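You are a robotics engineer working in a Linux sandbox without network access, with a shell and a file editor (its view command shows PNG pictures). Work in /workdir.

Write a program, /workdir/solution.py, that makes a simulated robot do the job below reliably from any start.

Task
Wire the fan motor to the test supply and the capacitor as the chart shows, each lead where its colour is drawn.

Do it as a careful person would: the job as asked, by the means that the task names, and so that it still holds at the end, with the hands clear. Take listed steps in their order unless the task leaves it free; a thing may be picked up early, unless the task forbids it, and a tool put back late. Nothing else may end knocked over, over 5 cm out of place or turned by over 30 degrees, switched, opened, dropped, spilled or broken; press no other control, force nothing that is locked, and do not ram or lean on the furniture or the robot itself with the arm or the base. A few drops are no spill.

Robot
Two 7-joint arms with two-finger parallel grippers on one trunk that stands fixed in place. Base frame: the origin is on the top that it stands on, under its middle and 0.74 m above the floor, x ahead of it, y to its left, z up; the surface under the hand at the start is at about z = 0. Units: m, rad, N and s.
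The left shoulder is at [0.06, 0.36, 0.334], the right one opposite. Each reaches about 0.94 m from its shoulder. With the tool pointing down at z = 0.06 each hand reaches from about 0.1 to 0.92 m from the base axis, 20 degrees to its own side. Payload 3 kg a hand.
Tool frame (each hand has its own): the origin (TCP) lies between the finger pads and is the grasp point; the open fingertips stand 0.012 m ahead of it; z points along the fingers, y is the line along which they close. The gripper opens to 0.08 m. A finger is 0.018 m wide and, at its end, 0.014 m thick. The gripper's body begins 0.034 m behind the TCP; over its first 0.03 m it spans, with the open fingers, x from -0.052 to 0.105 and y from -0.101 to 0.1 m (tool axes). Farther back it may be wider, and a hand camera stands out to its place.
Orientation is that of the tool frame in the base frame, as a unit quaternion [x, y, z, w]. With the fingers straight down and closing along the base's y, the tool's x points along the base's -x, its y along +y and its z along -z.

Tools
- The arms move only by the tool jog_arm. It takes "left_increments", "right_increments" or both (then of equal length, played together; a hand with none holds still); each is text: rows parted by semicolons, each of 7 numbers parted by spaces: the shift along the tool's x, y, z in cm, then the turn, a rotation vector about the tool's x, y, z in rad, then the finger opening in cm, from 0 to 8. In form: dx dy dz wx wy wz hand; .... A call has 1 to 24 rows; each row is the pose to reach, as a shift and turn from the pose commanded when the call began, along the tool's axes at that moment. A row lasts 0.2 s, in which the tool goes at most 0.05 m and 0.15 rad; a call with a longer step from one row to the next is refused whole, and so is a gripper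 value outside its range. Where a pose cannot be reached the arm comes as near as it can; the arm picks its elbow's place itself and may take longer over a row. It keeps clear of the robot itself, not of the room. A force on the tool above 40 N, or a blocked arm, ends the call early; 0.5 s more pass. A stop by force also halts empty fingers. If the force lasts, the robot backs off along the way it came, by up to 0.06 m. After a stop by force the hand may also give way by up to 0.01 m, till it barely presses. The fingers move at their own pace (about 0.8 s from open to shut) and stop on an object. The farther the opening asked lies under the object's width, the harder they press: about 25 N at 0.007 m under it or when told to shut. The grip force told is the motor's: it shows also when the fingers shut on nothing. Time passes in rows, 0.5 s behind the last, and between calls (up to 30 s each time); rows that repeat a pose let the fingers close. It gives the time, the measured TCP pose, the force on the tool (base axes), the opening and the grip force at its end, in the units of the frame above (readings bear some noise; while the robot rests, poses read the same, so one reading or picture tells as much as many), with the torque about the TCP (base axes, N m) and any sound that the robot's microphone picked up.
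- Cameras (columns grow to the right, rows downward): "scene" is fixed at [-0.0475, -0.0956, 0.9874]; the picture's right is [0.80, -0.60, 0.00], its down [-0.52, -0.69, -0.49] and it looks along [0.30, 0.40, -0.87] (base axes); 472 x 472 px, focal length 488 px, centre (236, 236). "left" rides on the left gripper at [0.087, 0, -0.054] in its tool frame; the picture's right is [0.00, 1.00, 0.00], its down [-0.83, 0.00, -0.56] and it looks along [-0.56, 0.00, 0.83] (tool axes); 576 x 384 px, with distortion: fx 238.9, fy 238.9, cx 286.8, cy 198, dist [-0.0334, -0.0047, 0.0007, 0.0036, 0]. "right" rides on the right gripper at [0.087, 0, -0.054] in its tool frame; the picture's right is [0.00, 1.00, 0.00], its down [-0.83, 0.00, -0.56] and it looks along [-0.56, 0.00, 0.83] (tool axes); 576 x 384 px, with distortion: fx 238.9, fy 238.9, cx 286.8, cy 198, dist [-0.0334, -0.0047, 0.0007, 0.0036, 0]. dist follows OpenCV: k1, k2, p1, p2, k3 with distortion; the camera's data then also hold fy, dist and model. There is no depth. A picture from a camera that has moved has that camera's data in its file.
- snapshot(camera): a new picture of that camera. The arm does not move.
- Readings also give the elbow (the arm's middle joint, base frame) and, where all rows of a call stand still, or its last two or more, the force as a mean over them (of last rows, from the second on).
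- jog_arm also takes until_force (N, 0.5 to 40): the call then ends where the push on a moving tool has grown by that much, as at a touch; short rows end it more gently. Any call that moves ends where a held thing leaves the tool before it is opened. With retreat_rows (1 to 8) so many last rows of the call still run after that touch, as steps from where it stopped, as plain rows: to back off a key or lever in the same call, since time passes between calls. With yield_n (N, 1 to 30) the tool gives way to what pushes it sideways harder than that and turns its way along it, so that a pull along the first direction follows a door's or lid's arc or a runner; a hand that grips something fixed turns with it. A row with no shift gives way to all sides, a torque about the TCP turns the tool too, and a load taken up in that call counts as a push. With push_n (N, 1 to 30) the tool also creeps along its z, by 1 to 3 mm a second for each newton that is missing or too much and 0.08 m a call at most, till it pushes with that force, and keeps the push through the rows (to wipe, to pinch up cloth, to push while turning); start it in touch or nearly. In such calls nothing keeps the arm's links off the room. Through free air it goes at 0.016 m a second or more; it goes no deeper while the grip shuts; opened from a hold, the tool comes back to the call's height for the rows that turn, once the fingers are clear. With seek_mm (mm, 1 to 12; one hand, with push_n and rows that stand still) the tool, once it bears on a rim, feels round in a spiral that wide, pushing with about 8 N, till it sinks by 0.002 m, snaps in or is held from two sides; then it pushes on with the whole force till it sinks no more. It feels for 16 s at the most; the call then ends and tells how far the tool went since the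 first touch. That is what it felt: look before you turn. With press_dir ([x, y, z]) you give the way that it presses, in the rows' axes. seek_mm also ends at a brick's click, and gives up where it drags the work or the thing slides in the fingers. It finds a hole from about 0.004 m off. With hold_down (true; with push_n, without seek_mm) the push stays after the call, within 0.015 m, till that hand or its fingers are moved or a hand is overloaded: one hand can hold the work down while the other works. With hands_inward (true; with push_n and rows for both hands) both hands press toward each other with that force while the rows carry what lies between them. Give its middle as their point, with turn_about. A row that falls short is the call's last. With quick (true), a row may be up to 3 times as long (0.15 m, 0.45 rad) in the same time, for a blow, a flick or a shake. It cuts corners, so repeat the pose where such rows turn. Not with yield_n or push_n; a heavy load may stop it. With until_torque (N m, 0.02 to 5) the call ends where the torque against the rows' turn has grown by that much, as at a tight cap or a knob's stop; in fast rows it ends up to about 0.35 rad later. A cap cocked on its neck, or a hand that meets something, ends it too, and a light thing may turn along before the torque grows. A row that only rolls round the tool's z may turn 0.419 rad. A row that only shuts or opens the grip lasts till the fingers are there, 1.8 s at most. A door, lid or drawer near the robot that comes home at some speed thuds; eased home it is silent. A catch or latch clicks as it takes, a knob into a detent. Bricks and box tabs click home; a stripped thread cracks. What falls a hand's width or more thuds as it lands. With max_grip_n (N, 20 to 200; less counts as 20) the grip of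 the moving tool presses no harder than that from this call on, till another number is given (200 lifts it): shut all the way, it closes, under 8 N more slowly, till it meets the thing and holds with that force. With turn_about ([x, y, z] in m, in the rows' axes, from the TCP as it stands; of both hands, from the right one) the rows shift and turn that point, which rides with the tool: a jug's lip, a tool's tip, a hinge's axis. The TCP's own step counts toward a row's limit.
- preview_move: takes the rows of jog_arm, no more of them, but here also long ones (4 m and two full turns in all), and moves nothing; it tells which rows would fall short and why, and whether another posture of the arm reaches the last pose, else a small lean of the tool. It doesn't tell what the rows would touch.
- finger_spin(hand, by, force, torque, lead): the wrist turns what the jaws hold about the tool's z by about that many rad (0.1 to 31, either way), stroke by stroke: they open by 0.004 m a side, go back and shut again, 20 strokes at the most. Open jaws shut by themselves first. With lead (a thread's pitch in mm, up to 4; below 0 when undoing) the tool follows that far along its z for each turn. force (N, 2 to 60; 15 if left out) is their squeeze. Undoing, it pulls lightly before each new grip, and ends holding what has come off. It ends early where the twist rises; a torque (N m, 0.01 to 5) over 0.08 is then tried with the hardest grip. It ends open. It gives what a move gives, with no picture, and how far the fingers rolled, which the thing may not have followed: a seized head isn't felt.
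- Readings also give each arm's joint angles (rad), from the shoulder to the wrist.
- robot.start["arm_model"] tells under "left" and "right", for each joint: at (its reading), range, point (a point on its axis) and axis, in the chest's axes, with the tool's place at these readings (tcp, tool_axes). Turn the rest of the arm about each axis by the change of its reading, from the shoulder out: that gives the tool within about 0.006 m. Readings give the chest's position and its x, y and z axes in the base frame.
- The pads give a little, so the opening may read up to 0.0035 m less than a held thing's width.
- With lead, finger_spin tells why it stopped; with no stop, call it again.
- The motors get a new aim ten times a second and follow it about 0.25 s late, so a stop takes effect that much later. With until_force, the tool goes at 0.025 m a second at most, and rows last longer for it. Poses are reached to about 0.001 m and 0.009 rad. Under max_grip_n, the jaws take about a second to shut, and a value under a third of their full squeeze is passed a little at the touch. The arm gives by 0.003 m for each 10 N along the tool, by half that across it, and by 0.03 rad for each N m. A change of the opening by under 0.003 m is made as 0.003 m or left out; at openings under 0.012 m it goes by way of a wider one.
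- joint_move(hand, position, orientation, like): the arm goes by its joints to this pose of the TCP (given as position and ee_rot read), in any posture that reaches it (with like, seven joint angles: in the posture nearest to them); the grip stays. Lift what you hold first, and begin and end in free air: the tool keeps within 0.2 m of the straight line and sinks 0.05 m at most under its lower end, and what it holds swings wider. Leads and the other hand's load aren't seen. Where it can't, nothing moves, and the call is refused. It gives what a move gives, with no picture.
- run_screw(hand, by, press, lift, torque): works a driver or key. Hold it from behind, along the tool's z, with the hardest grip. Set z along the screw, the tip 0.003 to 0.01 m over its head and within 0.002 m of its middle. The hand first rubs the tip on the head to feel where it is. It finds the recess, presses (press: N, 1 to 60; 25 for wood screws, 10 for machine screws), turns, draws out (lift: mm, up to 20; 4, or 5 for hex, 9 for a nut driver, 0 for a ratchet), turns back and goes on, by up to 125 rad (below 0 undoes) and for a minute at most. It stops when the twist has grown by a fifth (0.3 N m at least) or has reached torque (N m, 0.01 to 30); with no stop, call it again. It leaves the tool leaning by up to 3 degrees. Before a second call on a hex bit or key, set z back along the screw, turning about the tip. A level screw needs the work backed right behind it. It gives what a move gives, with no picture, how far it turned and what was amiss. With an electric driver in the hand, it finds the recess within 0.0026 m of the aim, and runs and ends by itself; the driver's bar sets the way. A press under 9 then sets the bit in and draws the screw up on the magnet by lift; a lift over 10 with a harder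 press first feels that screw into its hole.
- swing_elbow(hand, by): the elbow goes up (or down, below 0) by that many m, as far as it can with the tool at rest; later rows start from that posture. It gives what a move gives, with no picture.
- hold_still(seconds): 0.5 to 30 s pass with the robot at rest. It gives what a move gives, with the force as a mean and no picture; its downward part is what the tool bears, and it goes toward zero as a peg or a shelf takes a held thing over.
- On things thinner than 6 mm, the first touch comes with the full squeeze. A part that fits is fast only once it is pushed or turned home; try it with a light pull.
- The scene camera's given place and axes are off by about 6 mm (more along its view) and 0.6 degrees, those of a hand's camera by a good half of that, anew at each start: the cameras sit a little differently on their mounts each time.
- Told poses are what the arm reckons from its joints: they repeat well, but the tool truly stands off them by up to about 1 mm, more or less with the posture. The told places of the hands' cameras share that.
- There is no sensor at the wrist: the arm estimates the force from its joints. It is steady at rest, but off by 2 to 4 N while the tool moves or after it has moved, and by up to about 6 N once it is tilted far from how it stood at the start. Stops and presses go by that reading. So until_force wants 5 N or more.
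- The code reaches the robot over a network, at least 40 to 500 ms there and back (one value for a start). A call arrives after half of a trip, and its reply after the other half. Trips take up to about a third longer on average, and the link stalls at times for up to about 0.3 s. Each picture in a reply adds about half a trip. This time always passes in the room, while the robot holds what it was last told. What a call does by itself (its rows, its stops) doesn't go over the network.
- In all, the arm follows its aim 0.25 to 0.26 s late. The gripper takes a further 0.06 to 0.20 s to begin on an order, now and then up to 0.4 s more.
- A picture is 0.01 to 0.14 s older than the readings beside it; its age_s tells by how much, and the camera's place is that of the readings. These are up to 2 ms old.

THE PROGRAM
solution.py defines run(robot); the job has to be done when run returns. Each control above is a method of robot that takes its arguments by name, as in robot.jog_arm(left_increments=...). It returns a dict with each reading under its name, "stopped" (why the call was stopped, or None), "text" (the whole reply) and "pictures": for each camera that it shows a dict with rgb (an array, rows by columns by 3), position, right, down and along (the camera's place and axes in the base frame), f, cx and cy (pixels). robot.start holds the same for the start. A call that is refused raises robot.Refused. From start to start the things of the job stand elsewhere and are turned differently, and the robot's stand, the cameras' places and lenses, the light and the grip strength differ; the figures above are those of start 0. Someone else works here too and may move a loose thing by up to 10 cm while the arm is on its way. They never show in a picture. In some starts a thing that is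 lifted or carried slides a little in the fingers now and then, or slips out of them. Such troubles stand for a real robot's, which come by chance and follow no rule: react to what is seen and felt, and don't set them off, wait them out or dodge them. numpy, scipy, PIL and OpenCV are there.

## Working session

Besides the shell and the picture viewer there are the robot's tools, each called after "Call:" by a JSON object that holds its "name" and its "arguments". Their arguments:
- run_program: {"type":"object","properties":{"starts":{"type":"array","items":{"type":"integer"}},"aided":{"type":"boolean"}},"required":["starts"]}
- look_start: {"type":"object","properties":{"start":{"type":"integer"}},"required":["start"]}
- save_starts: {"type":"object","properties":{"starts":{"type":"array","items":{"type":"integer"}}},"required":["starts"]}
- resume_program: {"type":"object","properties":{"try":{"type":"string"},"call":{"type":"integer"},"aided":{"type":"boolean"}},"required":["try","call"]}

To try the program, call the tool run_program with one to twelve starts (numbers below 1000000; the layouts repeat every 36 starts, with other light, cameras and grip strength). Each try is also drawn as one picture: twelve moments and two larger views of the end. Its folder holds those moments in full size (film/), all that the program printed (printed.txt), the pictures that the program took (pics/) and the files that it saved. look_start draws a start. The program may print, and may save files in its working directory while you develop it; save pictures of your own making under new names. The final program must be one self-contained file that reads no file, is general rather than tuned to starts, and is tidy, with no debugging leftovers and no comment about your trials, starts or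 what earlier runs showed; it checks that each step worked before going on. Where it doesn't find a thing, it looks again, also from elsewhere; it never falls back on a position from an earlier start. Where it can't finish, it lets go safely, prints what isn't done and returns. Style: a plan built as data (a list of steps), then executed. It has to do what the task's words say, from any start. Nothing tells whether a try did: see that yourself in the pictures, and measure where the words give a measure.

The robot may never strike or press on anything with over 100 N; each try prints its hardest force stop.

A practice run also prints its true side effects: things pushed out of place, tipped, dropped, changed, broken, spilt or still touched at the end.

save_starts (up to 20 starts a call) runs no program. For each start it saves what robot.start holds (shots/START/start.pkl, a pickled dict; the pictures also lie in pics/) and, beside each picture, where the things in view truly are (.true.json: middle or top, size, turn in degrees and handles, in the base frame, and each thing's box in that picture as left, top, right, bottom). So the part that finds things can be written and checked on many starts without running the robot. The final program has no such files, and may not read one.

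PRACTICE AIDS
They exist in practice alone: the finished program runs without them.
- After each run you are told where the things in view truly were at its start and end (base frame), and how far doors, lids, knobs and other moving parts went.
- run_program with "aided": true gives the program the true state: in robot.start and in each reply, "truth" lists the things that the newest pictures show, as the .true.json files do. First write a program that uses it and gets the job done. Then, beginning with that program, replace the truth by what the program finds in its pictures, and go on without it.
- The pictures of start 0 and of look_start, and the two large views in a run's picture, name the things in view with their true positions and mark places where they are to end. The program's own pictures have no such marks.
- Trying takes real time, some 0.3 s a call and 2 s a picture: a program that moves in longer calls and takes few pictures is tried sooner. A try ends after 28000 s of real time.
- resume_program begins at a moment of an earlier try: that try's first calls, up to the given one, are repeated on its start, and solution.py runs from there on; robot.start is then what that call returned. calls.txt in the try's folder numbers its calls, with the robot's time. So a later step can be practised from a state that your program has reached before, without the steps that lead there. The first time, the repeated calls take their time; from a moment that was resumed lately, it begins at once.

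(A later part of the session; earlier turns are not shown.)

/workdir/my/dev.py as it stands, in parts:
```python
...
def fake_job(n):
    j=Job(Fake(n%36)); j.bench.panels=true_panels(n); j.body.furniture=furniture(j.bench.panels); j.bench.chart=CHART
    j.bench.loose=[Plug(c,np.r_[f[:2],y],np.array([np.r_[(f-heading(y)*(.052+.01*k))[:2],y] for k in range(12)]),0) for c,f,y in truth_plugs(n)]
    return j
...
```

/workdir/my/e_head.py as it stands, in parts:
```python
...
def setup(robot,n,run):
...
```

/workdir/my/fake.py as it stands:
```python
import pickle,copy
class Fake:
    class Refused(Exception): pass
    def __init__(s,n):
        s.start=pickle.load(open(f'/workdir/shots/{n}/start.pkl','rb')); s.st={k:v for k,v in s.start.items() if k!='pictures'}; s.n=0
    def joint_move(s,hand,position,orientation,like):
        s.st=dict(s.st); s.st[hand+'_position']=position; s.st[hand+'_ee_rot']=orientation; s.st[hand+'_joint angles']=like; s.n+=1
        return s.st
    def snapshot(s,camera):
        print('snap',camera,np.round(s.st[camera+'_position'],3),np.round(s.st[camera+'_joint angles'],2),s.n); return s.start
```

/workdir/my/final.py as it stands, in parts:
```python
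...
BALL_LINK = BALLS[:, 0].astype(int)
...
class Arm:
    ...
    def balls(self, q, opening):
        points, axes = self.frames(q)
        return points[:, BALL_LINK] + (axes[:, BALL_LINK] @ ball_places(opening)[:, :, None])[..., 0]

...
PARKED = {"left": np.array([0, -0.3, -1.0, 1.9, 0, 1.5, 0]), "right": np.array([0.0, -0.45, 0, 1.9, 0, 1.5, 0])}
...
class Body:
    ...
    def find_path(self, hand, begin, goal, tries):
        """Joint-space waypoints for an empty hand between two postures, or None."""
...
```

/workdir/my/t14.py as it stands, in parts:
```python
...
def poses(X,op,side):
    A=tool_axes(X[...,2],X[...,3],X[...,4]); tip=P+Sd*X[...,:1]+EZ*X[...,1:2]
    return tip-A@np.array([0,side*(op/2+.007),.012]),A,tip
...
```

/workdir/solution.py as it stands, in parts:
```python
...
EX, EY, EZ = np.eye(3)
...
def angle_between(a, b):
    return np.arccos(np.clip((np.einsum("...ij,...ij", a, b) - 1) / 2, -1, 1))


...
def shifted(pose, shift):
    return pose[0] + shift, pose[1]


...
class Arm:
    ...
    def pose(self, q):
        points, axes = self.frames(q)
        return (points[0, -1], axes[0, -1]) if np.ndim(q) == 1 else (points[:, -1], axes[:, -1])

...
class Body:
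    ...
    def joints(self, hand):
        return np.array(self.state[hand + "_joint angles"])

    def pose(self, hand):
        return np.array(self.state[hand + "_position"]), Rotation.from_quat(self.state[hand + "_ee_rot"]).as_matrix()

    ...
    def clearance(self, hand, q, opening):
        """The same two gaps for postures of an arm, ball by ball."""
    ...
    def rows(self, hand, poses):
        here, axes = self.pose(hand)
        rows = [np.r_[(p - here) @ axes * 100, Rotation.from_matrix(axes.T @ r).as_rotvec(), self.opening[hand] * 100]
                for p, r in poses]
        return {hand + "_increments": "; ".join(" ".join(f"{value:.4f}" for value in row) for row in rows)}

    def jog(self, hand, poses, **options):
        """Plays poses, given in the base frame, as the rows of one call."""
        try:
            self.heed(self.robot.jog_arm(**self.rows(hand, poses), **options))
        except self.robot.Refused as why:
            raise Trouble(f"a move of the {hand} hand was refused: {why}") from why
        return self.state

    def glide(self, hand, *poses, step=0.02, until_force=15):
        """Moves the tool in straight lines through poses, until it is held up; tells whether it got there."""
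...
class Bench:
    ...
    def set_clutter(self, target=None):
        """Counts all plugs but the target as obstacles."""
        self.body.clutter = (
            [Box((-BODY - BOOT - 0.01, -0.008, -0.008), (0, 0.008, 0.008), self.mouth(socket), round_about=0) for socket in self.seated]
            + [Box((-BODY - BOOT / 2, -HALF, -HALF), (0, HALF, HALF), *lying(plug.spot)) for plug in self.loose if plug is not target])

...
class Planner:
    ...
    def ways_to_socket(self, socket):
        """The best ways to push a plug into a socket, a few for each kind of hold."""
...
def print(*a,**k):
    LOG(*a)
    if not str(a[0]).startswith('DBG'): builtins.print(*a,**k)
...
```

```bash
cd /workdir && grep -n "seek_mm" runs/050_start97/calls.txt | cut -c1-100 | head -8; awk 'NR>=175 && NR<=200' runs/050_start97/calls.txt | cut -c1-260; grep -v "DBG   route" runs/050_start97/log.txt | tail -32 | cut -c1-200
```

```text
175 452.0 s joint_move
176 455.7 s jog_arm
177 456.9 s joint_move
178 458.6 s jog_arm
179 459.6 s jog_arm
180 460.9 s jog_arm
181 462.4 s jog_arm
182 465.4 s jog_arm
183 465.4 s snapshot
184 469.8 s joint_move
185 469.9 s snapshot
186 476.1 s joint_move
187 478.4 s joint_move
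188 480.1 s joint_move
189 480.2 s snapshot
190 511.4 s joint_move
191 512.5 s joint_move
192 514.2 s joint_move
193 516.8 s joint_move
194 519.5 s joint_move
195 521.5 s joint_move
196 524.5 s joint_move
197 524.6 s snapshot
198 536.2 s joint_move
199 538.3 s joint_move
200 539.3 s jog_arm
DBG aim [-0.9 -1.4  0. ] 1.04
DBG sweep True 4 0.19 [ 0.09 -0.18 -0.12  0.02  0.16 -0.15 -0.07] [0.434 0.011 0.098] None
DBG sweep True 8 0.22 [-0.08 -0.2   0.02  0.02  0.14 -0.16 -0.09] [ 0.337 -0.042  0.252] None
DBG sweep True 8 0.05 [-0.04 -0.04  0.01  0.    0.02 -0.03 -0.03] [ 0.238 -0.088  0.404] None
DBG sweep True 8 0.1 [-0.06 -0.1   0.02  0.01  0.07 -0.08 -0.05] [0.214 0.006 0.298] None
DBG sweep True 8 0.04 [ 0.   -0.03 -0.01  0.01  0.03 -0.03 -0.02] [0.215 0.103 0.171] None
DBG sweep True 7 0.19 [-0.12  0.14  0.15 -0.02 -0.19  0.11  0.12] [0.217 0.174 0.114] None
DBG sweep True 4 0.18 [-0.12  0.09  0.14 -0.03 -0.17  0.08  0.1 ] [0.218 0.249 0.089] None
DBG sweep True 3 0.17 [-0.1   0.05  0.1  -0.01 -0.17  0.03  0.1 ] [0.219 0.296 0.086] None
DBG sweep True 3 0.19 [-0.06  0.02  0.04 -0.02 -0.19  0.01  0.15] [0.221 0.327 0.089] None
DBG sweep True 2 0.15 [-0.    0.   -0.02 -0.01 -0.14  0.    0.13] [0.214 0.375 0.076] None
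DBG p12 [-2.  -1.7  0.6] [-2  0  1] sunk15.0 
DBG p28 [-1.1 -1.6  0.3] [-28 -10   8] 
DBG p28 [-1.1 -1.5  0.2] [-28  -9   2] 
DBG pS8 [-1.2 -1.5  0.3] [ 2  0 -2] ): the force on the tool changed
DBG pR [-5.8 -1.8  0.7] [-1  1  0] 
DBG p30 [-2.7 -1.7  1. ] SNAP 
DBG note 36 blu(0.211,0.076,-98)21
GO blue(0.211,0.076,-98) r1/0/20/24  -> socket cost 5.6 t 1102 snap 36
DBG note 37 blu(0.212,0.076,-97)21
DBG aim [ 0.7 -0.3  1.3] 1.06
DBG sweep True 8 0.09 [-0.06  0.09  0.08 -0.01 -0.09  0.08  0.03] [0.169 0.2   0.075] None
DBG sweep True 8 0.16 [-0.11  0.16  0.13 -0.01 -0.13  0.15  0.04] [0.192 0.19  0.082] None
DBG sweep True 4 0.04 [ 0.04 -0.04 -0.04 -0.    0.02 -0.04 -0.  ] [0.208 0.153 0.078] None
DBG p12 [ 0.6 -0.4  0.5] SNAP sunk5.9 
DBG refused left [1.96, -0.18, -0.79, 2.79, 2.76, -0.53, -0.92] [1.71, -0.37, -0.77, 2.45, 1.52, 0.13, -1.02] [0.007, 0.079] it found no way there; nothing moved
DBG sweep True 5 0.18 [-0.03 -0.01  0.06  0.06 -0.23  0.01  0.25] [0.33  0.047 0.222] None
DBG sweep True 1 0.31 [ 0.15 -0.07 -0.11  0.05 -0.23 -0.06  0.25] [0.303 0.074 0.199] None
DBG sweep True 4 0.21 [-0.04  0.01  0.03 -0.    0.02  0.   -0.02] [0.178 0.188 0.152] None
DBG inspect {'COMMON': 0.64, 'NEUTRAL': 0.56, 'MAIN': 0.93, 'LINK': 0.81, 'LIVE': 0.95, 'START': 0.52, 'FEED': 1.0, 'OUT': 1.0}
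end 1214.3 ['COMMON', 'FEED', 'LINK', 'LIVE', 'MAIN', 'NEUTRAL', 'OUT', 'START']
All four leads are plugged in as the chart shows.
```

```bash
cd /workdir && for r in 049_start61 049_start47 049_start38 050_start74 044_start11 043_start25; do echo == $r; grep -v "DBG   route" runs/$r/log.txt | awk '/^GO blue.*socket/{c++} c==1' | grep -v "DBG note\|DBG aim" | awk '/^GO/{print; next} /DBG p12/{if(!d){print p2; print p1}; d=1; print; next} {p2=p1; p1=$0}' | head -6 | cut -c1-170; done; cat my/t42.py; cat my/t65.py
```

```text
== 049_start61
GO blue(0.393,0.050,75) r1/0  -> socket cost 9.0 t 255 snap 12
DBG sweep True 3 0.19 [-0.08  0.04  0.07 -0.02 -0.2   0.03  0.14] [0.221 0.32  0.086] None
DBG sweep True 3 0.21 [-0.01  0.   -0.02 -0.02 -0.2   0.01  0.19] [0.215 0.375 0.076] None
DBG p12 [-18.6   6.2   8.4] [ 0  1 -2] sunk0.0 
DBG p12 [-24.1   8.3   1.6] [-1  0 -3] sunk0.0 
DBG p12 [-17.7  -2.1   6.6] [ 0  1 -1] sunk0.0 
== 049_start47
GO blue(0.346,0.048,78) r1/0  -> socket cost 8.9 t 264 snap 11
DBG sweep True 2 0.17 [-0.04  0.02  0.02 -0.01 -0.16  0.01  0.13] [0.22  0.319 0.075] None
DBG sweep True 1 0.11 [ 0.   -0.   -0.02 -0.   -0.09 -0.    0.1 ] [0.214 0.375 0.077] None
DBG p12 [-3.   1.   0.1] [-1  0  0] sunk3.0 
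== 049_start38
GO blue(0.473,0.069,87) r1/0  -> socket cost 9.0 t 295 snap 14
DBG sweep True 3 0.21 [-0.07  0.03  0.05 -0.01 -0.21  0.02  0.16] [0.221 0.328 0.088] None
DBG sweep True 2 0.19 [-0.    0.01 -0.03 -0.02 -0.18 -0.    0.18] [0.215 0.377 0.076] None
DBG p12 [-11.9  -3.    1.2] [-1  3 -4] sunk6.4 
== 050_start74
GO blue(0.474,0.069,83) r1/0/40/16  -> socket cost 9.0 t 386 snap 14
DBG sweep True 3 0.2 [-0.06  0.03  0.04 -0.02 -0.2   0.02  0.15] [0.221 0.326 0.088] None
DBG sweep True 2 0.16 [-0.    0.   -0.02 -0.01 -0.15  0.01  0.14] [0.214 0.374 0.076] None
DBG p12 [-11.6  -1.2   2.1] [-2  0  1] sunk6.1 
== 044_start11
GO blue(0.346,0.048,78) r1/0  -> socket cost 9.9 t 278 snap 11
DBG sweep True 1 0.13 [-0.    0.   -0.02 -0.01 -0.13  0.    0.12] [0.223 0.376 0.076] None
   before inhand [-1.7  0.7  0.1] tilt 90 w 0.0122 F [0 2 1] t 357.6
DBG p12 [-3.3 -1.  -0. ] [0 2 3] sunk10.6 
== 043_start25
GO blue(0.392,0.049,76) r1/0  -> socket cost 9.7 t 284 snap 12
DBG sweep True 2 0.2 [-0.01  0.   -0.02 -0.02 -0.2   0.01  0.18] [0.219 0.375 0.077] None
   before inhand [ 0.2 -0.   0.2] tilt 90 w 0.0123 t 378.5
DBG p12 [-6.  -0.4  0.1] [-2  2  4] sunk7.2 
exec(open('/workdir/my/t30.py').read().split("def one")[0]); P=builtins.print
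order=['LINK','FEED','START','OUT','COMMON','NEUTRAL','MAIN','LIVE']
def one(a):
    n,s=a; j=fake_job(n); b=j.bench; b.loose=[]; b.seated=set(order[:order.index(s)])
    return f'{n} {s} '+' '.join(f"{w.hand[0]}{w.hold.flip}/{np.degrees(w.hold.pitch):.0f}/{np.degrees(Rotation.from_matrix(held_frame(w.poses[-1],w.hold)[1]).as_rotvec()[0]):.0f}/{w.hold.back*1e3:.0f}{'g'*int(w.poses[2][0][0]-w.poses[1][0][0]<.025)}:{w.costs.min():.1f}" for w in sorted(j.planner.ways_to_socket(s),key=lambda w:w.costs.min())[:60])
if __name__=='__main__':
    with Pool(2) as p:
        for o in p.imap(one,[(int(n),s) for n in sys.argv[1].split(',') for s in (sys.argv[2:] or order)]): P(o)
exec(open('/workdir/my/t43.py').read().split("if r:")[0])
arm=j.body.arms[r.take.hand]; P(arm.range.T)
with j.body.alone(r.take.hand):
  for i,q in enumerate(r.path):
    if i<len(r.path)-30: continue
    own,room=j.body.clearance(r.take.hand,q[None],.013); d=arm.follow(r.path[i-1][None],*arm.pose(q))[0][0]-q
    P(i,arm.pose(q)[0].round(3),q.round(2),'slack %.2f own %.0f (link %d) drift1 %.2f'%(arm.slack(q),own.min()*1e3,BALL_LINK[own.argmin()],np.abs(d).max()))
```

```bash
cd /workdir && export OMP_NUM_THREADS=1 && python my/t42.py 2 START LINK; cat my/t43.py; cat my/t30.py | head -40; python my/t65.py 25 START 0.392 0.049 75 r1/0 | tail -12; awk 'NR>=112 && NR<=150' runs/050_start97/calls.txt | tr '\n' ';'
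```

```text
2 START r1/0/40/16:4.4 r1/0/20/24g:5.7 l1/0/25/24g:5.8 r1/6/20/16g:6.6 r1/6/15/16g:6.8 l1/0/20/24g:6.8 r1/11/25/3g:12.5 r1/11/20/3g:12.6
2 LINK l1/20/-30/24g:4.6 l1/20/-25/20g:5.2 r1/0/25/24g:6.1 r1/0/30/24g:6.4 l1/0/30/24g:7.9 l1/35/-40/3g:11.4 r1/11/40/3g:15.6
exec(open('/workdir/my/t30.py').read().split("def one")[0]); P=builtins.print
order=['LINK','FEED','START','OUT','COMMON','NEUTRAL','MAIN','LIVE']
n,s=int(sys.argv[1]),sys.argv[2]; x,y,yaw=map(float,sys.argv[3:6])
j=fake_job(n); b=j.bench; pl=j.planner; b.seated=set(order[:order.index(s)])
H=Plug(CHART[s],np.array([x,y,np.radians(yaw)]),np.zeros((0,3)),0); b.loose=[H]
puts=pl.ways_to_socket(s)
if len(sys.argv)>6: puts=[w for w in puts if f"{w.hand[0]}{w.hold.flip}/{np.degrees(w.hold.pitch):.0f}"==sys.argv[6]]
r=pl.route_to_socket(H,puts); P(r and desc(r),r and r.take.hold.back)
if r:
  arm=j.body.arms[r.take.hand]
  with j.body.alone(r.take.hand):
    for q in r.path[-12:]:
        o,a=held_frame(arm.pose(q),r.take.hold); own,room=j.body.clearance(r.take.hand,q[None],.013)
        P('tip',((o+a[:,0]*PIN)*1000).round(),'ypr',Rotation.from_matrix(a).as_euler('ZYX',degrees=True).round(),'lee',(pl.leeway(H,r.take.hold)(*arm.pose(q[None]))[0,:3]*1000).round(1),'own %.1f room %.1f'%(own.min()*1e3,room.min()*1e3))
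exec(open('/workdir/my/dev.py').read())
from multiprocessing import Pool
import builtins
def print(*a): pass
def desc(r): 
    h=r.take.hold; roll=np.degrees(Rotation.from_matrix(held_frame(r.put.poses[-1],h)[1]).as_rotvec()[0])
    return f"{r.take.hand[0]}{h.flip}/{np.degrees(h.pitch):.0f}"+(f"/{roll:.0f}" if not r.put.plug else '')+('c' if h.site else 's' if r.take.opening==WIDE else '')+f":{r.cost:.0f}"
def best(j,H,s):
    pl=j.planner; puts=pl.ways_to_socket(s)
    if not puts: return 'NOPUT'
    r=pl.route_to_socket(H,puts)
    if r: return desc(r)
    r=pl.route_to_stage(H,puts); return 'STAGE '+desc(r) if r else 'NONE'
def one(n):
    j=fake_job(n); b=j.bench; pl=j.planner; out=[]; t=time.time(); hd=lambda s:sorted(b.plugs(CHART[s]),key=b.leads_the_way,reverse=True)
    for pair in (('LINK','START'),('COMMON','MAIN')):
        P=hd(pair[1])
        if P and min(p.spot[0] for p in P)<b.panels[1,0]-.02:
            r=next(filter(None,(pl.route_aside(x,PANEL_OF[b.partner(pair[1])]) for x in P)),None); out.append('aside '+(desc(r) if r else 'NONE'))
            if r: H=r.put.plug; b.loose=[p for p in b.loose if p.colour!=H.colour]+[H,H._replace(spot=H.spot-.25*heading(H.spot[2]))]; b.moved[H.colour]=H.spot,True
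        for s in pair:
            P=hd(s)
            if len(P)==2: out.append(f"{s[:3]} {best(j,P[0],s)}")
            b.loose=[p for p in b.loose if p.colour!=CHART[s]]; b.seated|={s,b.partner(s)}
    return f'{n} '+' | '.join(out)+f' {time.time()-t:.0f}s'
if __name__=='__main__':
    with Pool(2) as p:
        for o in p.imap(one,[int(a) for a in sys.argv[1:]] or range(36)): builtins.print(o,flush=True)
40 [0.214 0.192 0.112] [ 0.4   0.65  0.9   2.09 -0.72  0.75 -1.63] slack 0.94 own 40 (link 8) drift1 0.04
41 [0.209 0.213 0.106] [ 0.48  0.67  0.84  2.05 -0.68  0.7  -1.6 ] slack 0.99 own 29 (link 8) drift1 0.04
42 [0.21  0.232 0.097] [ 0.55  0.7   0.77  2.   -0.64  0.65 -1.57] slack 1.03 own 29 (link 8) drift1 0.05
43 [0.218 0.247 0.09 ] [ 0.61  0.72  0.7   1.96 -0.6   0.59 -1.55] slack 1.01 own 40 (link 8) drift1 0.05
44 [0.219 0.264 0.087] [ 0.67  0.73  0.64  1.94 -0.56  0.52 -1.55] slack 1.00 own 40 (link 8) drift1 0.05
45 [0.218 0.28  0.086] [ 0.72  0.74  0.6   1.92 -0.52  0.44 -1.56] slack 0.99 own 31 (link 8) drift1 0.05
46 [0.218 0.295 0.086] [ 0.76  0.75  0.55  1.9  -0.48  0.35 -1.57] slack 0.93 own 25 (link 8) drift1 0.05
47 [0.219 0.308 0.085] [ 0.79  0.77  0.52  1.89 -0.43  0.26 -1.59] slack 0.83 own 22 (link 8) drift1 0.05
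48 [0.221 0.321 0.085] [ 0.82  0.79  0.49  1.89 -0.37  0.16 -1.61] slack 0.73 own 21 (link 8) drift1 0.05
49 [0.221 0.329 0.085] [ 0.85  0.81  0.47  1.89 -0.32  0.06 -1.63] slack 0.63 own 20 (link 8) drift1 0.05
50 [0.22  0.321 0.074] [ 0.86  0.81  0.45  1.93 -0.25 -0.04 -1.64] slack 0.54 own 22 (link 8) drift1 0.05
51 [0.215 0.375 0.076] [ 1.08  0.9   0.27  1.76 -0.24 -0.16 -1.71] slack 0.42 own 2 (link 8) drift1 0.06
112 278.9 s joint_move;113 280.8 s joint_move;114 281.8 s jog_arm;115 281.8 s snapshot;116 284.5 s jog_arm;117 286.1 s jog_arm;118 287.3 s jog_arm;119 292.1 s jog_arm;120 293.2 s joint_move;121 302.4 s jog_arm;122 310.7 s jog_arm;123 319.2 s jog_arm;124 320.2 s joint_move;125 325.6 s jog_arm;126 326.8 s joint_move;127 330.7 s jog_arm;128 331.7 s joint_move;129 335.2 s jog_arm;130 336.2 s joint_move;131 338.4 s jog_arm;132 339.4 s joint_move;133 341.2 s jog_arm;134 342.1 s joint_move;135 345.5 s jog_arm;136 349.2 s jog_arm;137 350.2 s jog_arm;138 351.0 s jog_arm;139 352.7 s jog_arm;140 354.9 s jog_arm;141 357.1 s jog_arm;142 358.6 s jog_arm;143 360.1 s jog_arm;144 362.3 s jog_arm;145 364.5 s jog_arm;146 365.5 s jog_arm;147 367.4 s jog_arm;148 369.6 s jog_arm;149 371.8 s jog_arm;150 374.0 s jog_arm;
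```

```bash
cd /workdir && cat my/e_head.py; ls my/e_*; cat my/e_tilt.py | head -30; cat runs/050_start97/cal.json
```

```text
for f in ('src/core','src/motion','src/vision','src/leads','src/panels','src/bench','src/plan','src/task','my/debug'): exec(compile(open(f'/workdir/{f}.py').read(),f,'exec'))
def setup(robot,n,run):
    import json
    st=pickle.load(open(f'/workdir/shots/{n}/start.pkl','rb'))
    for k in ('arm_model','pictures'):
        if not robot.start.get(k): robot.start[k]=st[k]
    job=Job(robot); b,be=job.body,job.bench
    cal=json.load(open(f'/workdir/runs/{run}/cal.json'))
    be.panels=np.array(cal['panels']); be.mounts={h:np.array(m) for h,m in cal['mounts'].items()}; b.furniture=furniture(be.panels)
    be.chart=dict(LIVE='red',MAIN='red',NEUTRAL='black',COMMON='black',LINK='yellow',FEED='yellow',START='blue',OUT='blue')
    b.opening={h:b.width(h) for h in HANDS}
    return job,b,be
def leads(robot,hand,tag=''):
    for t in robot.snapshot(camera=hand)['truth']:
        if 'lead' in t['name'] and t['name'][0] in 'yb' and 'black' not in t['name'] and t['top_z']>.02: print(tag,t['name'][:3],t['centre'],'minx',min(t['corners']),'top',t['top_z'])
my/e_guard.py
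my/e_guard2.py
my/e_guard3.py
my/e_head.py
my/e_look.py
my/e_tilt.py
my/e_watch.py
for f in ('src/core','src/motion','src/vision','src/leads','src/panels','src/bench','src/plan','src/task','my/debug'): exec(compile(open(f'/workdir/{f}.py').read(),f,'exec'))
import re
def heed(self,reply): self.state=reply
Body.heed=heed
def exp_push(self,socket,way):
    body,hand=self.body,way.hand
    gate,before,home0=(shifted(pose,pose[1]@self.offset) for pose in way.poses)
    up=held_frame(home0,way.hold)[1][:,2]; side=held_frame(home0,way.hold)[1][:,1]
    def tr():
        T=[t for t in body.robot.snapshot(camera=hand)['truth'] if t['name']=='black plug']
        if not T: return None
        t=min(T,key=lambda t:norm(np.array(t['centre'])-body.pose(hand)[0])); return ((np.array(t['centre'])-self.bench.mouth(socket))*1000+[12,0,0]).round(1).tolist(),t['tilt']
    def say(tag,home):
        s=body.state; m=re.search(r'first touch: (\[.*?\])',s['text'])
        LOG('   ',tag,((body.pose(hand)[0]-home[0])*1000).round(1),'SNAP' if 'snap' in s['text'] else '',np.round(s[hand+'_ft_force']),m and m.group(1) or '',(s['stopped'] or '')[28:70],tr())
        return 'snap' in s['text']
    def press(shifts,**o):
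        p=body.pose(hand)
        return body.jog(hand,[shifted(p,s) for s in shifts],press_dir=(EX@p[1]).tolist(),**o)
    def insert(home):
        before=shifted(home,-(PIN+.007)*EX)
        for rise in (0,-.006,.006):
            body.glide(hand,shifted(before,rise*up),step=.005,until_force=25)
            press(np.zeros((3,3)),push_n=12,seek_mm=4)
            if say(f'seek{rise}',home): return True
            if 'sank' in (body.state['stopped'] or ''): break
            body.glide(hand,shifted(body.pose(hand),-.005*EX),until_force=30)
        else: return False
        if not KEYS: KEYS.append(1); LOG([k for k in body.state if 'touch' in k or 'heard' in k])
        sunk=float(re.search(r'first touch: \[(.*?),',body.state['text']).group(1))
{"panels": [[0.25972507077677137, 0.5956961051887555], [0.2594919616234328, 0.4409483893126589], [0.25975824233192346, 0.1754722860691204]], "mounts": {"left": [-0.0027869978895370398, -0.001879337117896194, -0.007048904010478356, 0.002012877872194459, 0.004713381070276013, 0.0034834318409369368], "right": [0.003921095888730652, 0.004484977755928222, -0.0013130956998638986, -0.0007947177010000548, 0.0017630934405407387, 0.0025769449791771095]}}
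```

```bash
cd /workdir && cat > my/e_drift.py <<'EOF'
exec(open('/workdir/my/e_head.py').read())
def run(robot):
    job,b,be=setup(robot,25,'050_start97')
    h='right'; b.opening[h]=0
    be.seated={'LINK','FEED'}; be.set_clutter()
    def say(t):
        own,room=b.clearance(h,b.joints(h)[None],.013)
        print(t,(b.pose(h)[0]*1000).round(1),b.joints(h).round(2),'own %.1f'%(own.min()*1000),'t',b.state['time_s'],(b.state['stopped'] or '')[:90])
    say('gate')
    g=b.pose(h)
    for dx in (0,.002,.004,.007):
        for dy in (0,.004):
            r=robot.preview_move(**b.rows(h,[shifted(g,np.array([dx,dy,-.005*i])) for i in range(1,7)]))
            print('preview',dx,dy,r['text'][:200].replace('\n',' '))
    for i in range(1,7):
        b.glide(h,shifted(g,-.0047*i*EZ),step=.005,until_force=14); say('down')
    p=b.pose(h)
    b.jog(h,[p]*3,push_n=12,seek_mm=4,press_dir=(EX@p[1]).tolist()); say('seek')
EOF
cp my/e_drift.py solution.py
```

```text
(no output)
```

Call:
{"name": "resume_program", "arguments": {"try": "050_start97", "call": 135}}

```text
start 97: the program ran to its end; ended at 355 s after 15 calls; force stops 0; side effects: rt blue lead b is still touched; picture: runs/051_start97/film.png
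truly, at the start (base frame, m): black patch lead middle [0.189, 0.694, 0.003]; black plug middle [0.156, 0.586, 0.007], turned 176.0 degrees; black plug middle [0.208, 0.582, 0.007], turned 176.0 degrees; red patch lead middle [0.342, 0.816, 0.003]; red plug middle [0.309, 0.707, 0.007], turned 176.0 degrees; red plug middle [0.361, 0.704, 0.007], turned 176.0 degrees; yellow patch lead middle [0.247, -0.04, 0.003]; yellow plug middle [0.172, 0.047, 0.007], turned 27.0 degrees; yellow plug middle [0.22, 0.07, 0.007], turned 27.0 degrees; blue patch lead middle [0.338, -0.076, 0.004]; blue plug middle [0.331, 0.026, 0.007], turned -16.0 degrees; blue plug middle [0.388, 0.037, 0.007], turned -14.0 degrees
truly, at the end (base frame, m): black patch lead middle [0.189, 0.694, 0.003]; black plug middle [0.156, 0.586, 0.007], turned 176.0 degrees; black plug middle [0.208, 0.582, 0.007], turned 176.0 degrees; red patch lead middle [0.342, 0.816, 0.003]; red plug middle [0.309, 0.707, 0.007], turned 176.0 degrees; red plug middle [0.361, 0.704, 0.007], turned 176.0 degrees; yellow patch lead middle [0.211, 0.301, 0.022]; yellow plug middle [0.248, 0.42, 0.042], turned -90.0 degrees; blue patch lead middle [0.17, 0.256, 0.007]; blue plug middle [0.136, 0.069, 0.007], turned 177.0 degrees
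gate [214.7 376.   76.4] [ 1.08  0.9   0.25  1.74 -0.37 -0.15 -1.58] own 2.4 t 345.5 
preview 0 0 every row is in reach
preview 0 0.004 every row is in reach
preview 0.002 0 every row is in reach
preview 0.002 0.004 every row is in reach
preview 0.004 0 every row is in reach
preview 0.004 0.004 every row is in reach
preview 0.007 0 every row is in reach
preview 0.007 0.004 every row is in reach
down [214.8 376.2  71.3] [ 1.08  0.91  0.25  1.74 -0.38 -0.16 -1.58] own 3.3 t 346.8 
down [214.8 376.2  67.4] [ 1.09  0.92  0.24  1.73 -0.38 -0.16 -1.58] own 2.5 t 347.6 
down [214.5 375.7  62.3] [ 1.09  0.93  0.24  1.73 -0.38 -0.17 -1.58] own 2.6 t 348.5 
down [214.3 375.8  57.5] [ 1.09  0.94  0.23  1.72 -0.38 -0.17 -1.58] own 2.2 t 349.4 
down [215.4 375.4  52.7] [ 1.09  0.95  0.23  1.72 -0.38 -0.18 -1.58] own 2.6 t 350.2 
down [214.1 376.4  48.1] [ 1.1   0.96  0.22  1.7  -0.38 -0.18 -1.58] own 1.5 t 351.0 
seek [232.2 377.3  45.7] [ 1.01  1.    0.3   1.67 -0.42 -0.14 -1.61] own 20.7 t 355.4 stopped in row 3 (right hand): it sank and bears again, or is held from two sides; the com
```

```bash
cd /workdir && cat > my/e_drift.py <<'EOF'
exec(open('/workdir/my/e_head.py').read())
def run(robot):
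    job,b,be=setup(robot,25,'050_start97')
    h='right'; b.opening[h]=0
    be.seated={'LINK','FEED'}; be.set_clutter()
    def say(t):
        own,room=b.clearance(h,b.joints(h)[None],.013)
        print(t,(b.pose(h)[0]*1000).round(1),b.joints(h).round(2),'own %.1f room %.1f'%(own.min()*1000,room.min()*1000),'t',b.state['time_s'],(b.state['stopped'] or '')[:90])
    say('before')
    g=b.pose(h)
    for d in ((0,0,0),(-.001,0,0),(-.002,0,0),(-.003,0,0),(-.004,0,0),(-.006,0,0),(0,-.004,0),(0,0,-.004)):
        r=robot.preview_move(**b.rows(h,[shifted(g,np.array(d))]))
        print('preview',d,r['text'][:150].replace('\n',' '))
    p=b.pose(h)
    b.jog(h,[p]*3,push_n=12,seek_mm=4,press_dir=(EX@p[1]).tolist()); say('seek')
    print(b.state['text'][:600])
EOF
cp my/e_drift.py solution.py
```

```text
(no output)
```

Call:
{"name": "resume_program", "arguments": {"try": "050_start97", "call": 136}}

```text
start 97: the program ran to its end; ended at 352 s after 9 calls; force stops 0; side effects: rt blue lead b is still touched; picture: runs/052_start97/film.png
truly, at the start (base frame, m): black patch lead middle [0.189, 0.694, 0.003]; black plug middle [0.156, 0.586, 0.007], turned 176.0 degrees; black plug middle [0.208, 0.582, 0.007], turned 176.0 degrees; red patch lead middle [0.342, 0.816, 0.003]; red plug middle [0.309, 0.707, 0.007], turned 176.0 degrees; red plug middle [0.361, 0.704, 0.007], turned 176.0 degrees; yellow patch lead middle [0.247, -0.04, 0.003]; yellow plug middle [0.172, 0.047, 0.007], turned 27.0 degrees; yellow plug middle [0.22, 0.07, 0.007], turned 27.0 degrees; blue patch lead middle [0.338, -0.076, 0.004]; blue plug middle [0.331, 0.026, 0.007], turned -16.0 degrees; blue plug middle [0.388, 0.037, 0.007], turned -14.0 degrees
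truly, at the end (base frame, m): black patch lead middle [0.189, 0.694, 0.003]; black plug middle [0.208, 0.582, 0.007], turned 176.0 degrees; red patch lead middle [0.342, 0.816, 0.003]; red plug middle [0.309, 0.707, 0.007], turned 176.0 degrees; red plug middle [0.361, 0.704, 0.007], turned 176.0 degrees; yellow patch lead middle [0.21, 0.301, 0.023]; blue patch lead middle [0.168, 0.258, 0.009]; blue plug middle [0.136, 0.071, 0.007], turned 176.0 degrees
before [214.1 375.2  51.7] [ 0.43  1.45  1.09  1.56 -1.94  0.47 -0.82] own 1.7 room -10.9 t 349.2 
preview (0, 0, 0) every row is in reach
preview (-0.001, 0, 0) every row is in reach
preview (-0.002, 0, 0) every row is in reach
preview (-0.003, 0, 0) right hand would fall short: row 1 (row 1: the arm would meet the robot's body; short by 0.003 m and 0.0 rad; no clear posture reaches the last pose f
preview (-0.004, 0, 0) right hand would fall short: row 1 (row 1: the arm would meet the robot's body; short by 0.004 m and 0.0 rad; no clear posture reaches the last pose f
preview (-0.006, 0, 0) right hand would fall short: row 1 (row 1: the arm would meet the robot's body; short by 0.006 m and 0.0 rad; no clear posture reaches the last pose f
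preview (0, -0.004, 0) every row is in reach
preview (0, 0, -0.004) every row is in reach
seek [223.4 378.1  55.6] [ 0.43  1.45  1.08  1.55 -1.89  0.45 -0.89] own 11.7 room -13.2 t 351.8 stopped in row 3 (right hand): the arm was blocked; the commanded pose is now the measured
time_s: 351.8
left_position: [0.3071, 0.7844, 0.4594]
left_ee_rot: [-0.461, 0.878, -0.131, 0.02]
left_ft_force: [0.2, 0.0, 0.9]
left_mean force: [0.41, 0.01, 0.64]
left_wrist_torque: [0.01, 0.01, 0.01]
left_gripper_width: 0.018
left_grasp_force: 0.1
left_joint angles: [-0.019, -0.297, -0.983, 1.904, 0.005, 1.494, -0.003]
left_elbow: [0.01, 0.428, 0.65]
right_position: [0.2234, 0.3781, 0.0556]
right_ee_rot: [0.938, 0.005, -0.007, -0.346]
right_ft_force: [-1.2, 0.9, 0.2]
right_mean force: [-0.53, 0.56, -0.21]
right_wrist_torque: [-0.09, -0.25, -0.07]
right_gripper_width: 0.0119
right_grasp_force
```

```bash
cd /workdir && cat > my/e_drift.py <<'EOF'
exec(open('/workdir/my/e_head.py').read())
def run(robot):
    job,b,be=setup(robot,25,'050_start97')
    h='right'; b.opening[h]=0
    be.seated={'LINK','FEED'}; be.set_clutter()
    def say(t):
        own,room=b.clearance(h,b.joints(h)[None],.013)
        print(t,(b.pose(h)[0]*1000).round(1),b.joints(h).round(2),'own %.1f room %.1f'%(own.min()*1000,room.min()*1000),'t',b.state['time_s'],(b.state['stopped'] or '')[:90])
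    say('gate')
    w=min(job.planner.ways_to_socket('START'),key=lambda w:w.costs.min())
    print([(p[0]*1000).round(1) for p in w.poses],angle_between(w.poses[0][1],b.pose(h)[1]))
    g=b.pose(h); q=b.joints(h)
    for dx in (.004,.002,.001,0,-.0007,-.0015,-.003):
        b.glide(h,shifted(w.poses[1],dx*EX),step=.005,until_force=14); say(f'down{dx}')
        if np.abs(b.joints(h)-q).max()>.5: print(b.state['text'][-400:]); break
        b.glide(h,g,step=.005,until_force=14)
EOF
cp my/e_drift.py solution.py
```

```text
(no output)
```

Call:
{"name": "resume_program", "arguments": {"try": "050_start97", "call": 135}}

```text
start 97: the program ran to its end; ended at 365 s after 9 calls; force stops 0; side effects: rt blue lead b is still touched; picture: runs/053_start97/film.png
truly, at the start (base frame, m): black patch lead middle [0.189, 0.694, 0.003]; black plug middle [0.156, 0.586, 0.007], turned 176.0 degrees; black plug middle [0.208, 0.582, 0.007], turned 176.0 degrees; red patch lead middle [0.342, 0.816, 0.003]; red plug middle [0.309, 0.707, 0.007], turned 176.0 degrees; red plug middle [0.361, 0.704, 0.007], turned 176.0 degrees; yellow patch lead middle [0.247, -0.04, 0.003]; yellow plug middle [0.172, 0.047, 0.007], turned 27.0 degrees; yellow plug middle [0.22, 0.07, 0.007], turned 27.0 degrees; blue patch lead middle [0.338, -0.076, 0.004]; blue plug middle [0.331, 0.026, 0.007], turned -16.0 degrees; blue plug middle [0.388, 0.037, 0.007], turned -14.0 degrees
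truly, at the end (base frame, m): black patch lead middle [0.189, 0.694, 0.003]; black plug middle [0.208, 0.582, 0.007], turned 176.0 degrees; red patch lead middle [0.342, 0.816, 0.003]; red plug middle [0.309, 0.707, 0.007], turned 176.0 degrees; red plug middle [0.361, 0.704, 0.007], turned 176.0 degrees; yellow patch lead middle [0.21, 0.301, 0.023]; blue patch lead middle [0.167, 0.257, 0.007]; blue plug middle [0.136, 0.072, 0.007], turned 175.0 degrees; blue plug middle [0.218, 0.382, 0.042], turned -90.0 degrees
gate [214.7 376.   76.4] [ 1.08  0.9   0.25  1.74 -0.37 -0.15 -1.58] own 2.4 room 30.4 t 345.5 
[array([214.5, 375.8,  83.1]), array([214.5, 375.8,  48.1]), array([243.5, 375.8,  48.1])] 0.007946297491706849
down0.004 [218.3 375.5  48.1] [ 1.08  0.97  0.24  1.7  -0.38 -0.18 -1.58] own 5.6 room 15.8 t 348.2 
down0.002 [216.5 376.1  48.3] [ 1.09  0.97  0.23  1.7  -0.39 -0.18 -1.58] own 3.8 room 15.0 t 351.7 
down0.001 [215.5 375.8  48. ] [ 1.1   0.97  0.23  1.7  -0.4  -0.18 -1.56] own 2.7 room 15.6 t 355.3 
down0 [215.  376.   47.7] [ 1.09  0.97  0.23  1.7  -0.41 -0.19 -1.55] own 3.0 room 15.3 t 358.8 
down-0.0007 [214.2 375.9  48.6] [ 0.7   1.16  0.67  1.52 -1.65  0.16 -0.7 ] own 2.6 room -15.0 t 365.1 
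.2]
right_wrist_torque: [-0.16, -0.37, -0.17]
right_gripper_width: 0.0119
right_grasp_force: 45.4
right_joint angles: [0.7, 1.155, 0.667, 1.515, -1.653, 0.155, -0.703]
right_elbow: [0.268, -0.118, 0.402]
right joints allow a turn about the tool's z of: [0.0, 0.0]
chest position: [-0.0001, -0.0001, 0.334]
chest axes: [[1.0, 0.0, 0.0], [0.0, 1.0, 0.0], [0.0, 0.0, 1.0]]
head pan, tilt: [0.585, 1.103]
```

```bash
cd /workdir && export OMP_NUM_THREADS=1 && cat my/dev.py | head -60; cat > my/t70.py <<'EOF'
exec(open('/workdir/my/t30.py').read().split("def one")[0]); P=builtins.print
j=fake_job(25); b=j.body; be=j.bench; be.seated={'LINK','FEED'}; be.loose=[]; be.set_clutter()
b.state=dict(b.state); b.state['left_gripper_width']=.018
b.resting['right']=b.arms['right'].balls(PARKED['right'],.08)[0]
q=np.array([1.791, 0.372, -1.47, 2.651, -2.74, -0.545, 1.534]); arm=b.arms['left']
P(arm.range.T); P(arm.pose(q))
own,room=b.clearance('left',q[None],.018); P(own.min(),BALL_LINK[own.argmin()],room.min(),BALL_LINK[room.argmin()])
for k in range(6):
    t=time.time(); p=b.find_path('left',q,PARKED['left'],700); P(p and len(p),time.time()-t)
for k in range(3):
    t=time.time(); p=b.find_path('left',q,PARKED['left'],3000); P(p and np.round(p,2),time.time()-t)
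EOF
python my/t70.py
```

```text
import glob,json,sys,time,pickle,os
for f in ('src/core','src/motion','src/vision','src/leads','src/panels','src/bench','src/plan','src/task'): exec(open(f'/workdir/{f}.py').read())
np.set_printoptions(precision=4,suppress=True,linewidth=170)
def load(f):
    d=json.load(open(f[:-4]+'.json')); d['rgb']=cv2.imread(f)[:,:,::-1]; return d
def pics(run,cam='left'): return [f for f in sorted(glob.glob(f'/workdir/runs/{run}/pics/*_{cam}.png')) if '/000_' not in f]
def truth_plugs(n):
    out={}
    for f in glob.glob(f'/workdir/shots/{n%36}/pics/*.true.json')+glob.glob(f'/workdir/runs/007_start{n}/pics/*.true.json'):
        for t in json.load(open(f))['things']:
            if t['name'].endswith(' plug') and 'yaw' in t:
                d=heading(np.radians(t['yaw']+90)); out[tuple(np.round(t['centre'][:2],2))]=(t['name'].split()[0],np.array(t['centre'])*[1,1,0]+[0,0,.0065]+.012*d,np.arctan2(d[1],d[0]))
    return list(out.values())
OFFS={**{n:(0,0) for n in range(36)},4:(-.05,-.05),32:(-.05,0),10:(-.05,.05),27:(-.05,.05),29:(-.05,.05),2:(0,-.05),11:(0,-.05),25:(0,-.05)}
def draw(v,items,name=None,k=1):
    im=(255*(v.rgb/255)**.8).astype(np.uint8)[:,:,::-1].copy()
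    if k!=1: im=cv2.resize(im,None,fx=k,fy=k,interpolation=cv2.INTER_CUBIC)
    for spot,txt in items:
        P=(v.project(place(spot,np.array([(.018,0),(0,0),(0,.0065),(-.028,.0065),(-.028,-.0065),(0,-.0065),(0,0)])))+.5)*k-.5
        cv2.polylines(im,[np.round(P*8).astype(np.int32)],False,(0,255,0),1,cv2.LINE_AA,3); cv2.putText(im,txt,tuple(int(a) for a in P[0]+6),0,.35,(255,255,255),1)
    if name: cv2.putText(im,name,(3,12),0,.45,(0,255,255),1)
    return im
def sheet(ims,cols,f='/workdir/my/z.png'):
    ims=list(ims)
    while len(ims)%cols: ims.append(ims[0]*0)
    cv2.imwrite(f,np.vstack([np.hstack(ims[i:i+cols]) for i in range(0,len(ims),cols)]))
def crop(v,spot,txt='',half=.04,S=250,img=None):
    c=v.project(place(spot,np.array([(-.01,0)])))[0]; h=max(int(half*v.focal[0]/abs((place(spot,np.zeros((1,2)))[0]-v.position)@v.axes[:,2])),12); k=S/(2*h); x0,y0=int(c[0])-h,int(c[1])-h
    src=(255*(v.rgb/255)**.8).astype(np.uint8)[:,:,::-1] if img is None else cv2.cvtColor((np.clip(img,0,1)*255).astype(np.uint8),cv2.COLOR_GRAY2BGR)
    im=cv2.resize(cv2.copyMakeBorder(src,400,400,400,400,0)[y0+400:y0+400+2*h,x0+400:x0+400+2*h],(S,S),interpolation=cv2.INTER_CUBIC)
    P=(v.project(place(spot,np.array([(.018,0),(0,.0065),(-.028,.0065),(-.028,-.0065),(0,-.0065)])))+.5-[x0,y0])*k-.5
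    for p in P: cv2.circle(im,tuple(int(round(a)) for a in p),1,(0,255,0),-1)
    cv2.putText(im,txt,(3,12),0,.4,(0,255,255),1); return im
def overlay(v,B,k=2,g=.7):
    im=cv2.resize((255*(v.rgb/255)**g).astype(np.uint8)[:,:,::-1],None,fx=k,fy=k,interpolation=cv2.INTER_CUBIC)
    def line(P):
        if (((P-v.position)@v.axes[:,2])<.03).any(): return
        cv2.polylines(im,[np.round(((v.project(P)+.5)*k-.5)*8).astype(np.int32)],False,(0,255,0),1,cv2.LINE_AA,3)
    for b in B:
        if b.round_about is not None:
            a=np.linspace(0,2*PI,30); j=b.round_about
            for s in (-1,1):
                L=np.zeros((30,3)); L[:,j]=s*b.half[j]; L[:,j-1]=np.cos(a)*b.half[j-1]; L[:,j-2]=np.sin(a)*b.half[j-1]; line(b.middle+L@b.axes.T)
            continue
        for j in range(3):
            for s in ((1,1),(1,-1),(-1,1),(-1,-1)):
                L=np.zeros((8,3)); L[:,j]=np.linspace(-1,1,8); L[:,j-1],L[:,j-2]=s; line(b.middle+(L*b.half)@b.axes.T)
    return im

def DEBUG(*a): pass
def true_panels(n):
    ox,oy=OFFS[n%36]; return np.array([[.26+ox,.645+oy],[.26+ox,.49+oy],[.26+ox,.225+oy]])
CHART=dict(LIVE='red',MAIN='red',NEUTRAL='black',COMMON='black',LINK='yellow',FEED='yellow',START='blue',OUT='blue')
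exec(open('/workdir/my/fake.py').read())
def fake_job(n):
    j=Job(Fake(n%36)); j.bench.panels=true_panels(n); j.body.furniture=furniture(j.bench.panels); j.bench.chart=CHART
    j.bench.loose=[Plug(c,np.r_[f[:2],y],np.array([np.r_[(f-heading(y)*(.052+.01*k))[:2],y] for k in range(12)]),0) for c,f,y in truth_plugs(n)]
    return j
def scatter(x,y,c,xr,yr,cr,W=560,H=380,gx=None,gy=None):
    im=np.full((H,W,3),255,np.uint8); X=lambda v:int((v-xr[0])/(xr[1]-xr[0])*W); Y=lambda v:int(H-(v-yr[0])/(yr[1]-yr[0])*H)
[[-2.8623 -1.7279 -2.8623  0.1047 -2.8623 -0.576  -3.6477]
 [ 2.8623  1.7279  2.8623  3.0369  2.8623  3.1241  2.0769]]
(array([0.2903, 0.2834, 0.1324]), array([[ 0.0005,  1.    , -0.0003],
       [ 0.9847, -0.0004,  0.174 ],
       [ 0.174 , -0.0004, -0.9847]]))
0.047308993003968416 8 0.03367082111960109 8
None 2.0099165439605713
None 1.9766876697540283
7 2.254960298538208
7 1.6147005558013916
None 1.7300689220428467
None 1.723625659942627
[[ 2.25  0.58 -1.76  2.66 -2.53 -0.34  1.52]
 [ 2.34  0.64 -1.64  2.45 -2.43 -0.37  1.51]
 [ 1.78  0.4  -1.48  1.97 -1.96  0.01  1.12]
 [ 1.18  0.16 -1.33  1.92 -1.39  0.43  0.75]
 [ 0.59 -0.07 -1.16  1.91 -0.7   0.96  0.37]
 [ 0.   -0.3  -1.    1.9   0.    1.5   0.  ]] 3.8893208503723145
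[[ 1.81  0.55 -1.67  2.7  -2.73 -0.45  1.55]
 [ 1.78  0.71 -1.87  2.72 -2.71 -0.36  1.41]
 [ 1.75  0.82 -1.99  2.66 -2.67 -0.3   1.31]
 [ 1.61  0.87 -2.12  2.57 -2.56 -0.11  1.17]
 [ 1.48  0.85 -2.26  2.36 -2.34  0.1   1.13]
 [ 0.74  0.28 -1.63  2.13 -1.17  0.8   0.56]
 [ 0.   -0.3  -1.    1.9   0.    1.5   0.  ]] 4.983436584472656
[[ 1.65  0.13 -1.33  2.73 -2.66 -0.47  1.43]
 [ 1.54 -0.1  -1.18  2.78 -2.65 -0.43  1.38]
 [ 1.46 -0.32 -1.    2.52 -2.   -0.21  1.29]
 [ 1.39 -0.34 -0.82  2.14 -1.28  0.56  0.96]
 [ 0.7  -0.32 -0.91  2.02 -0.64  1.03  0.48]
 [ 0.   -0.3  -1.    1.9   0.    1.5   0.  ]] 2.877746105194092
```

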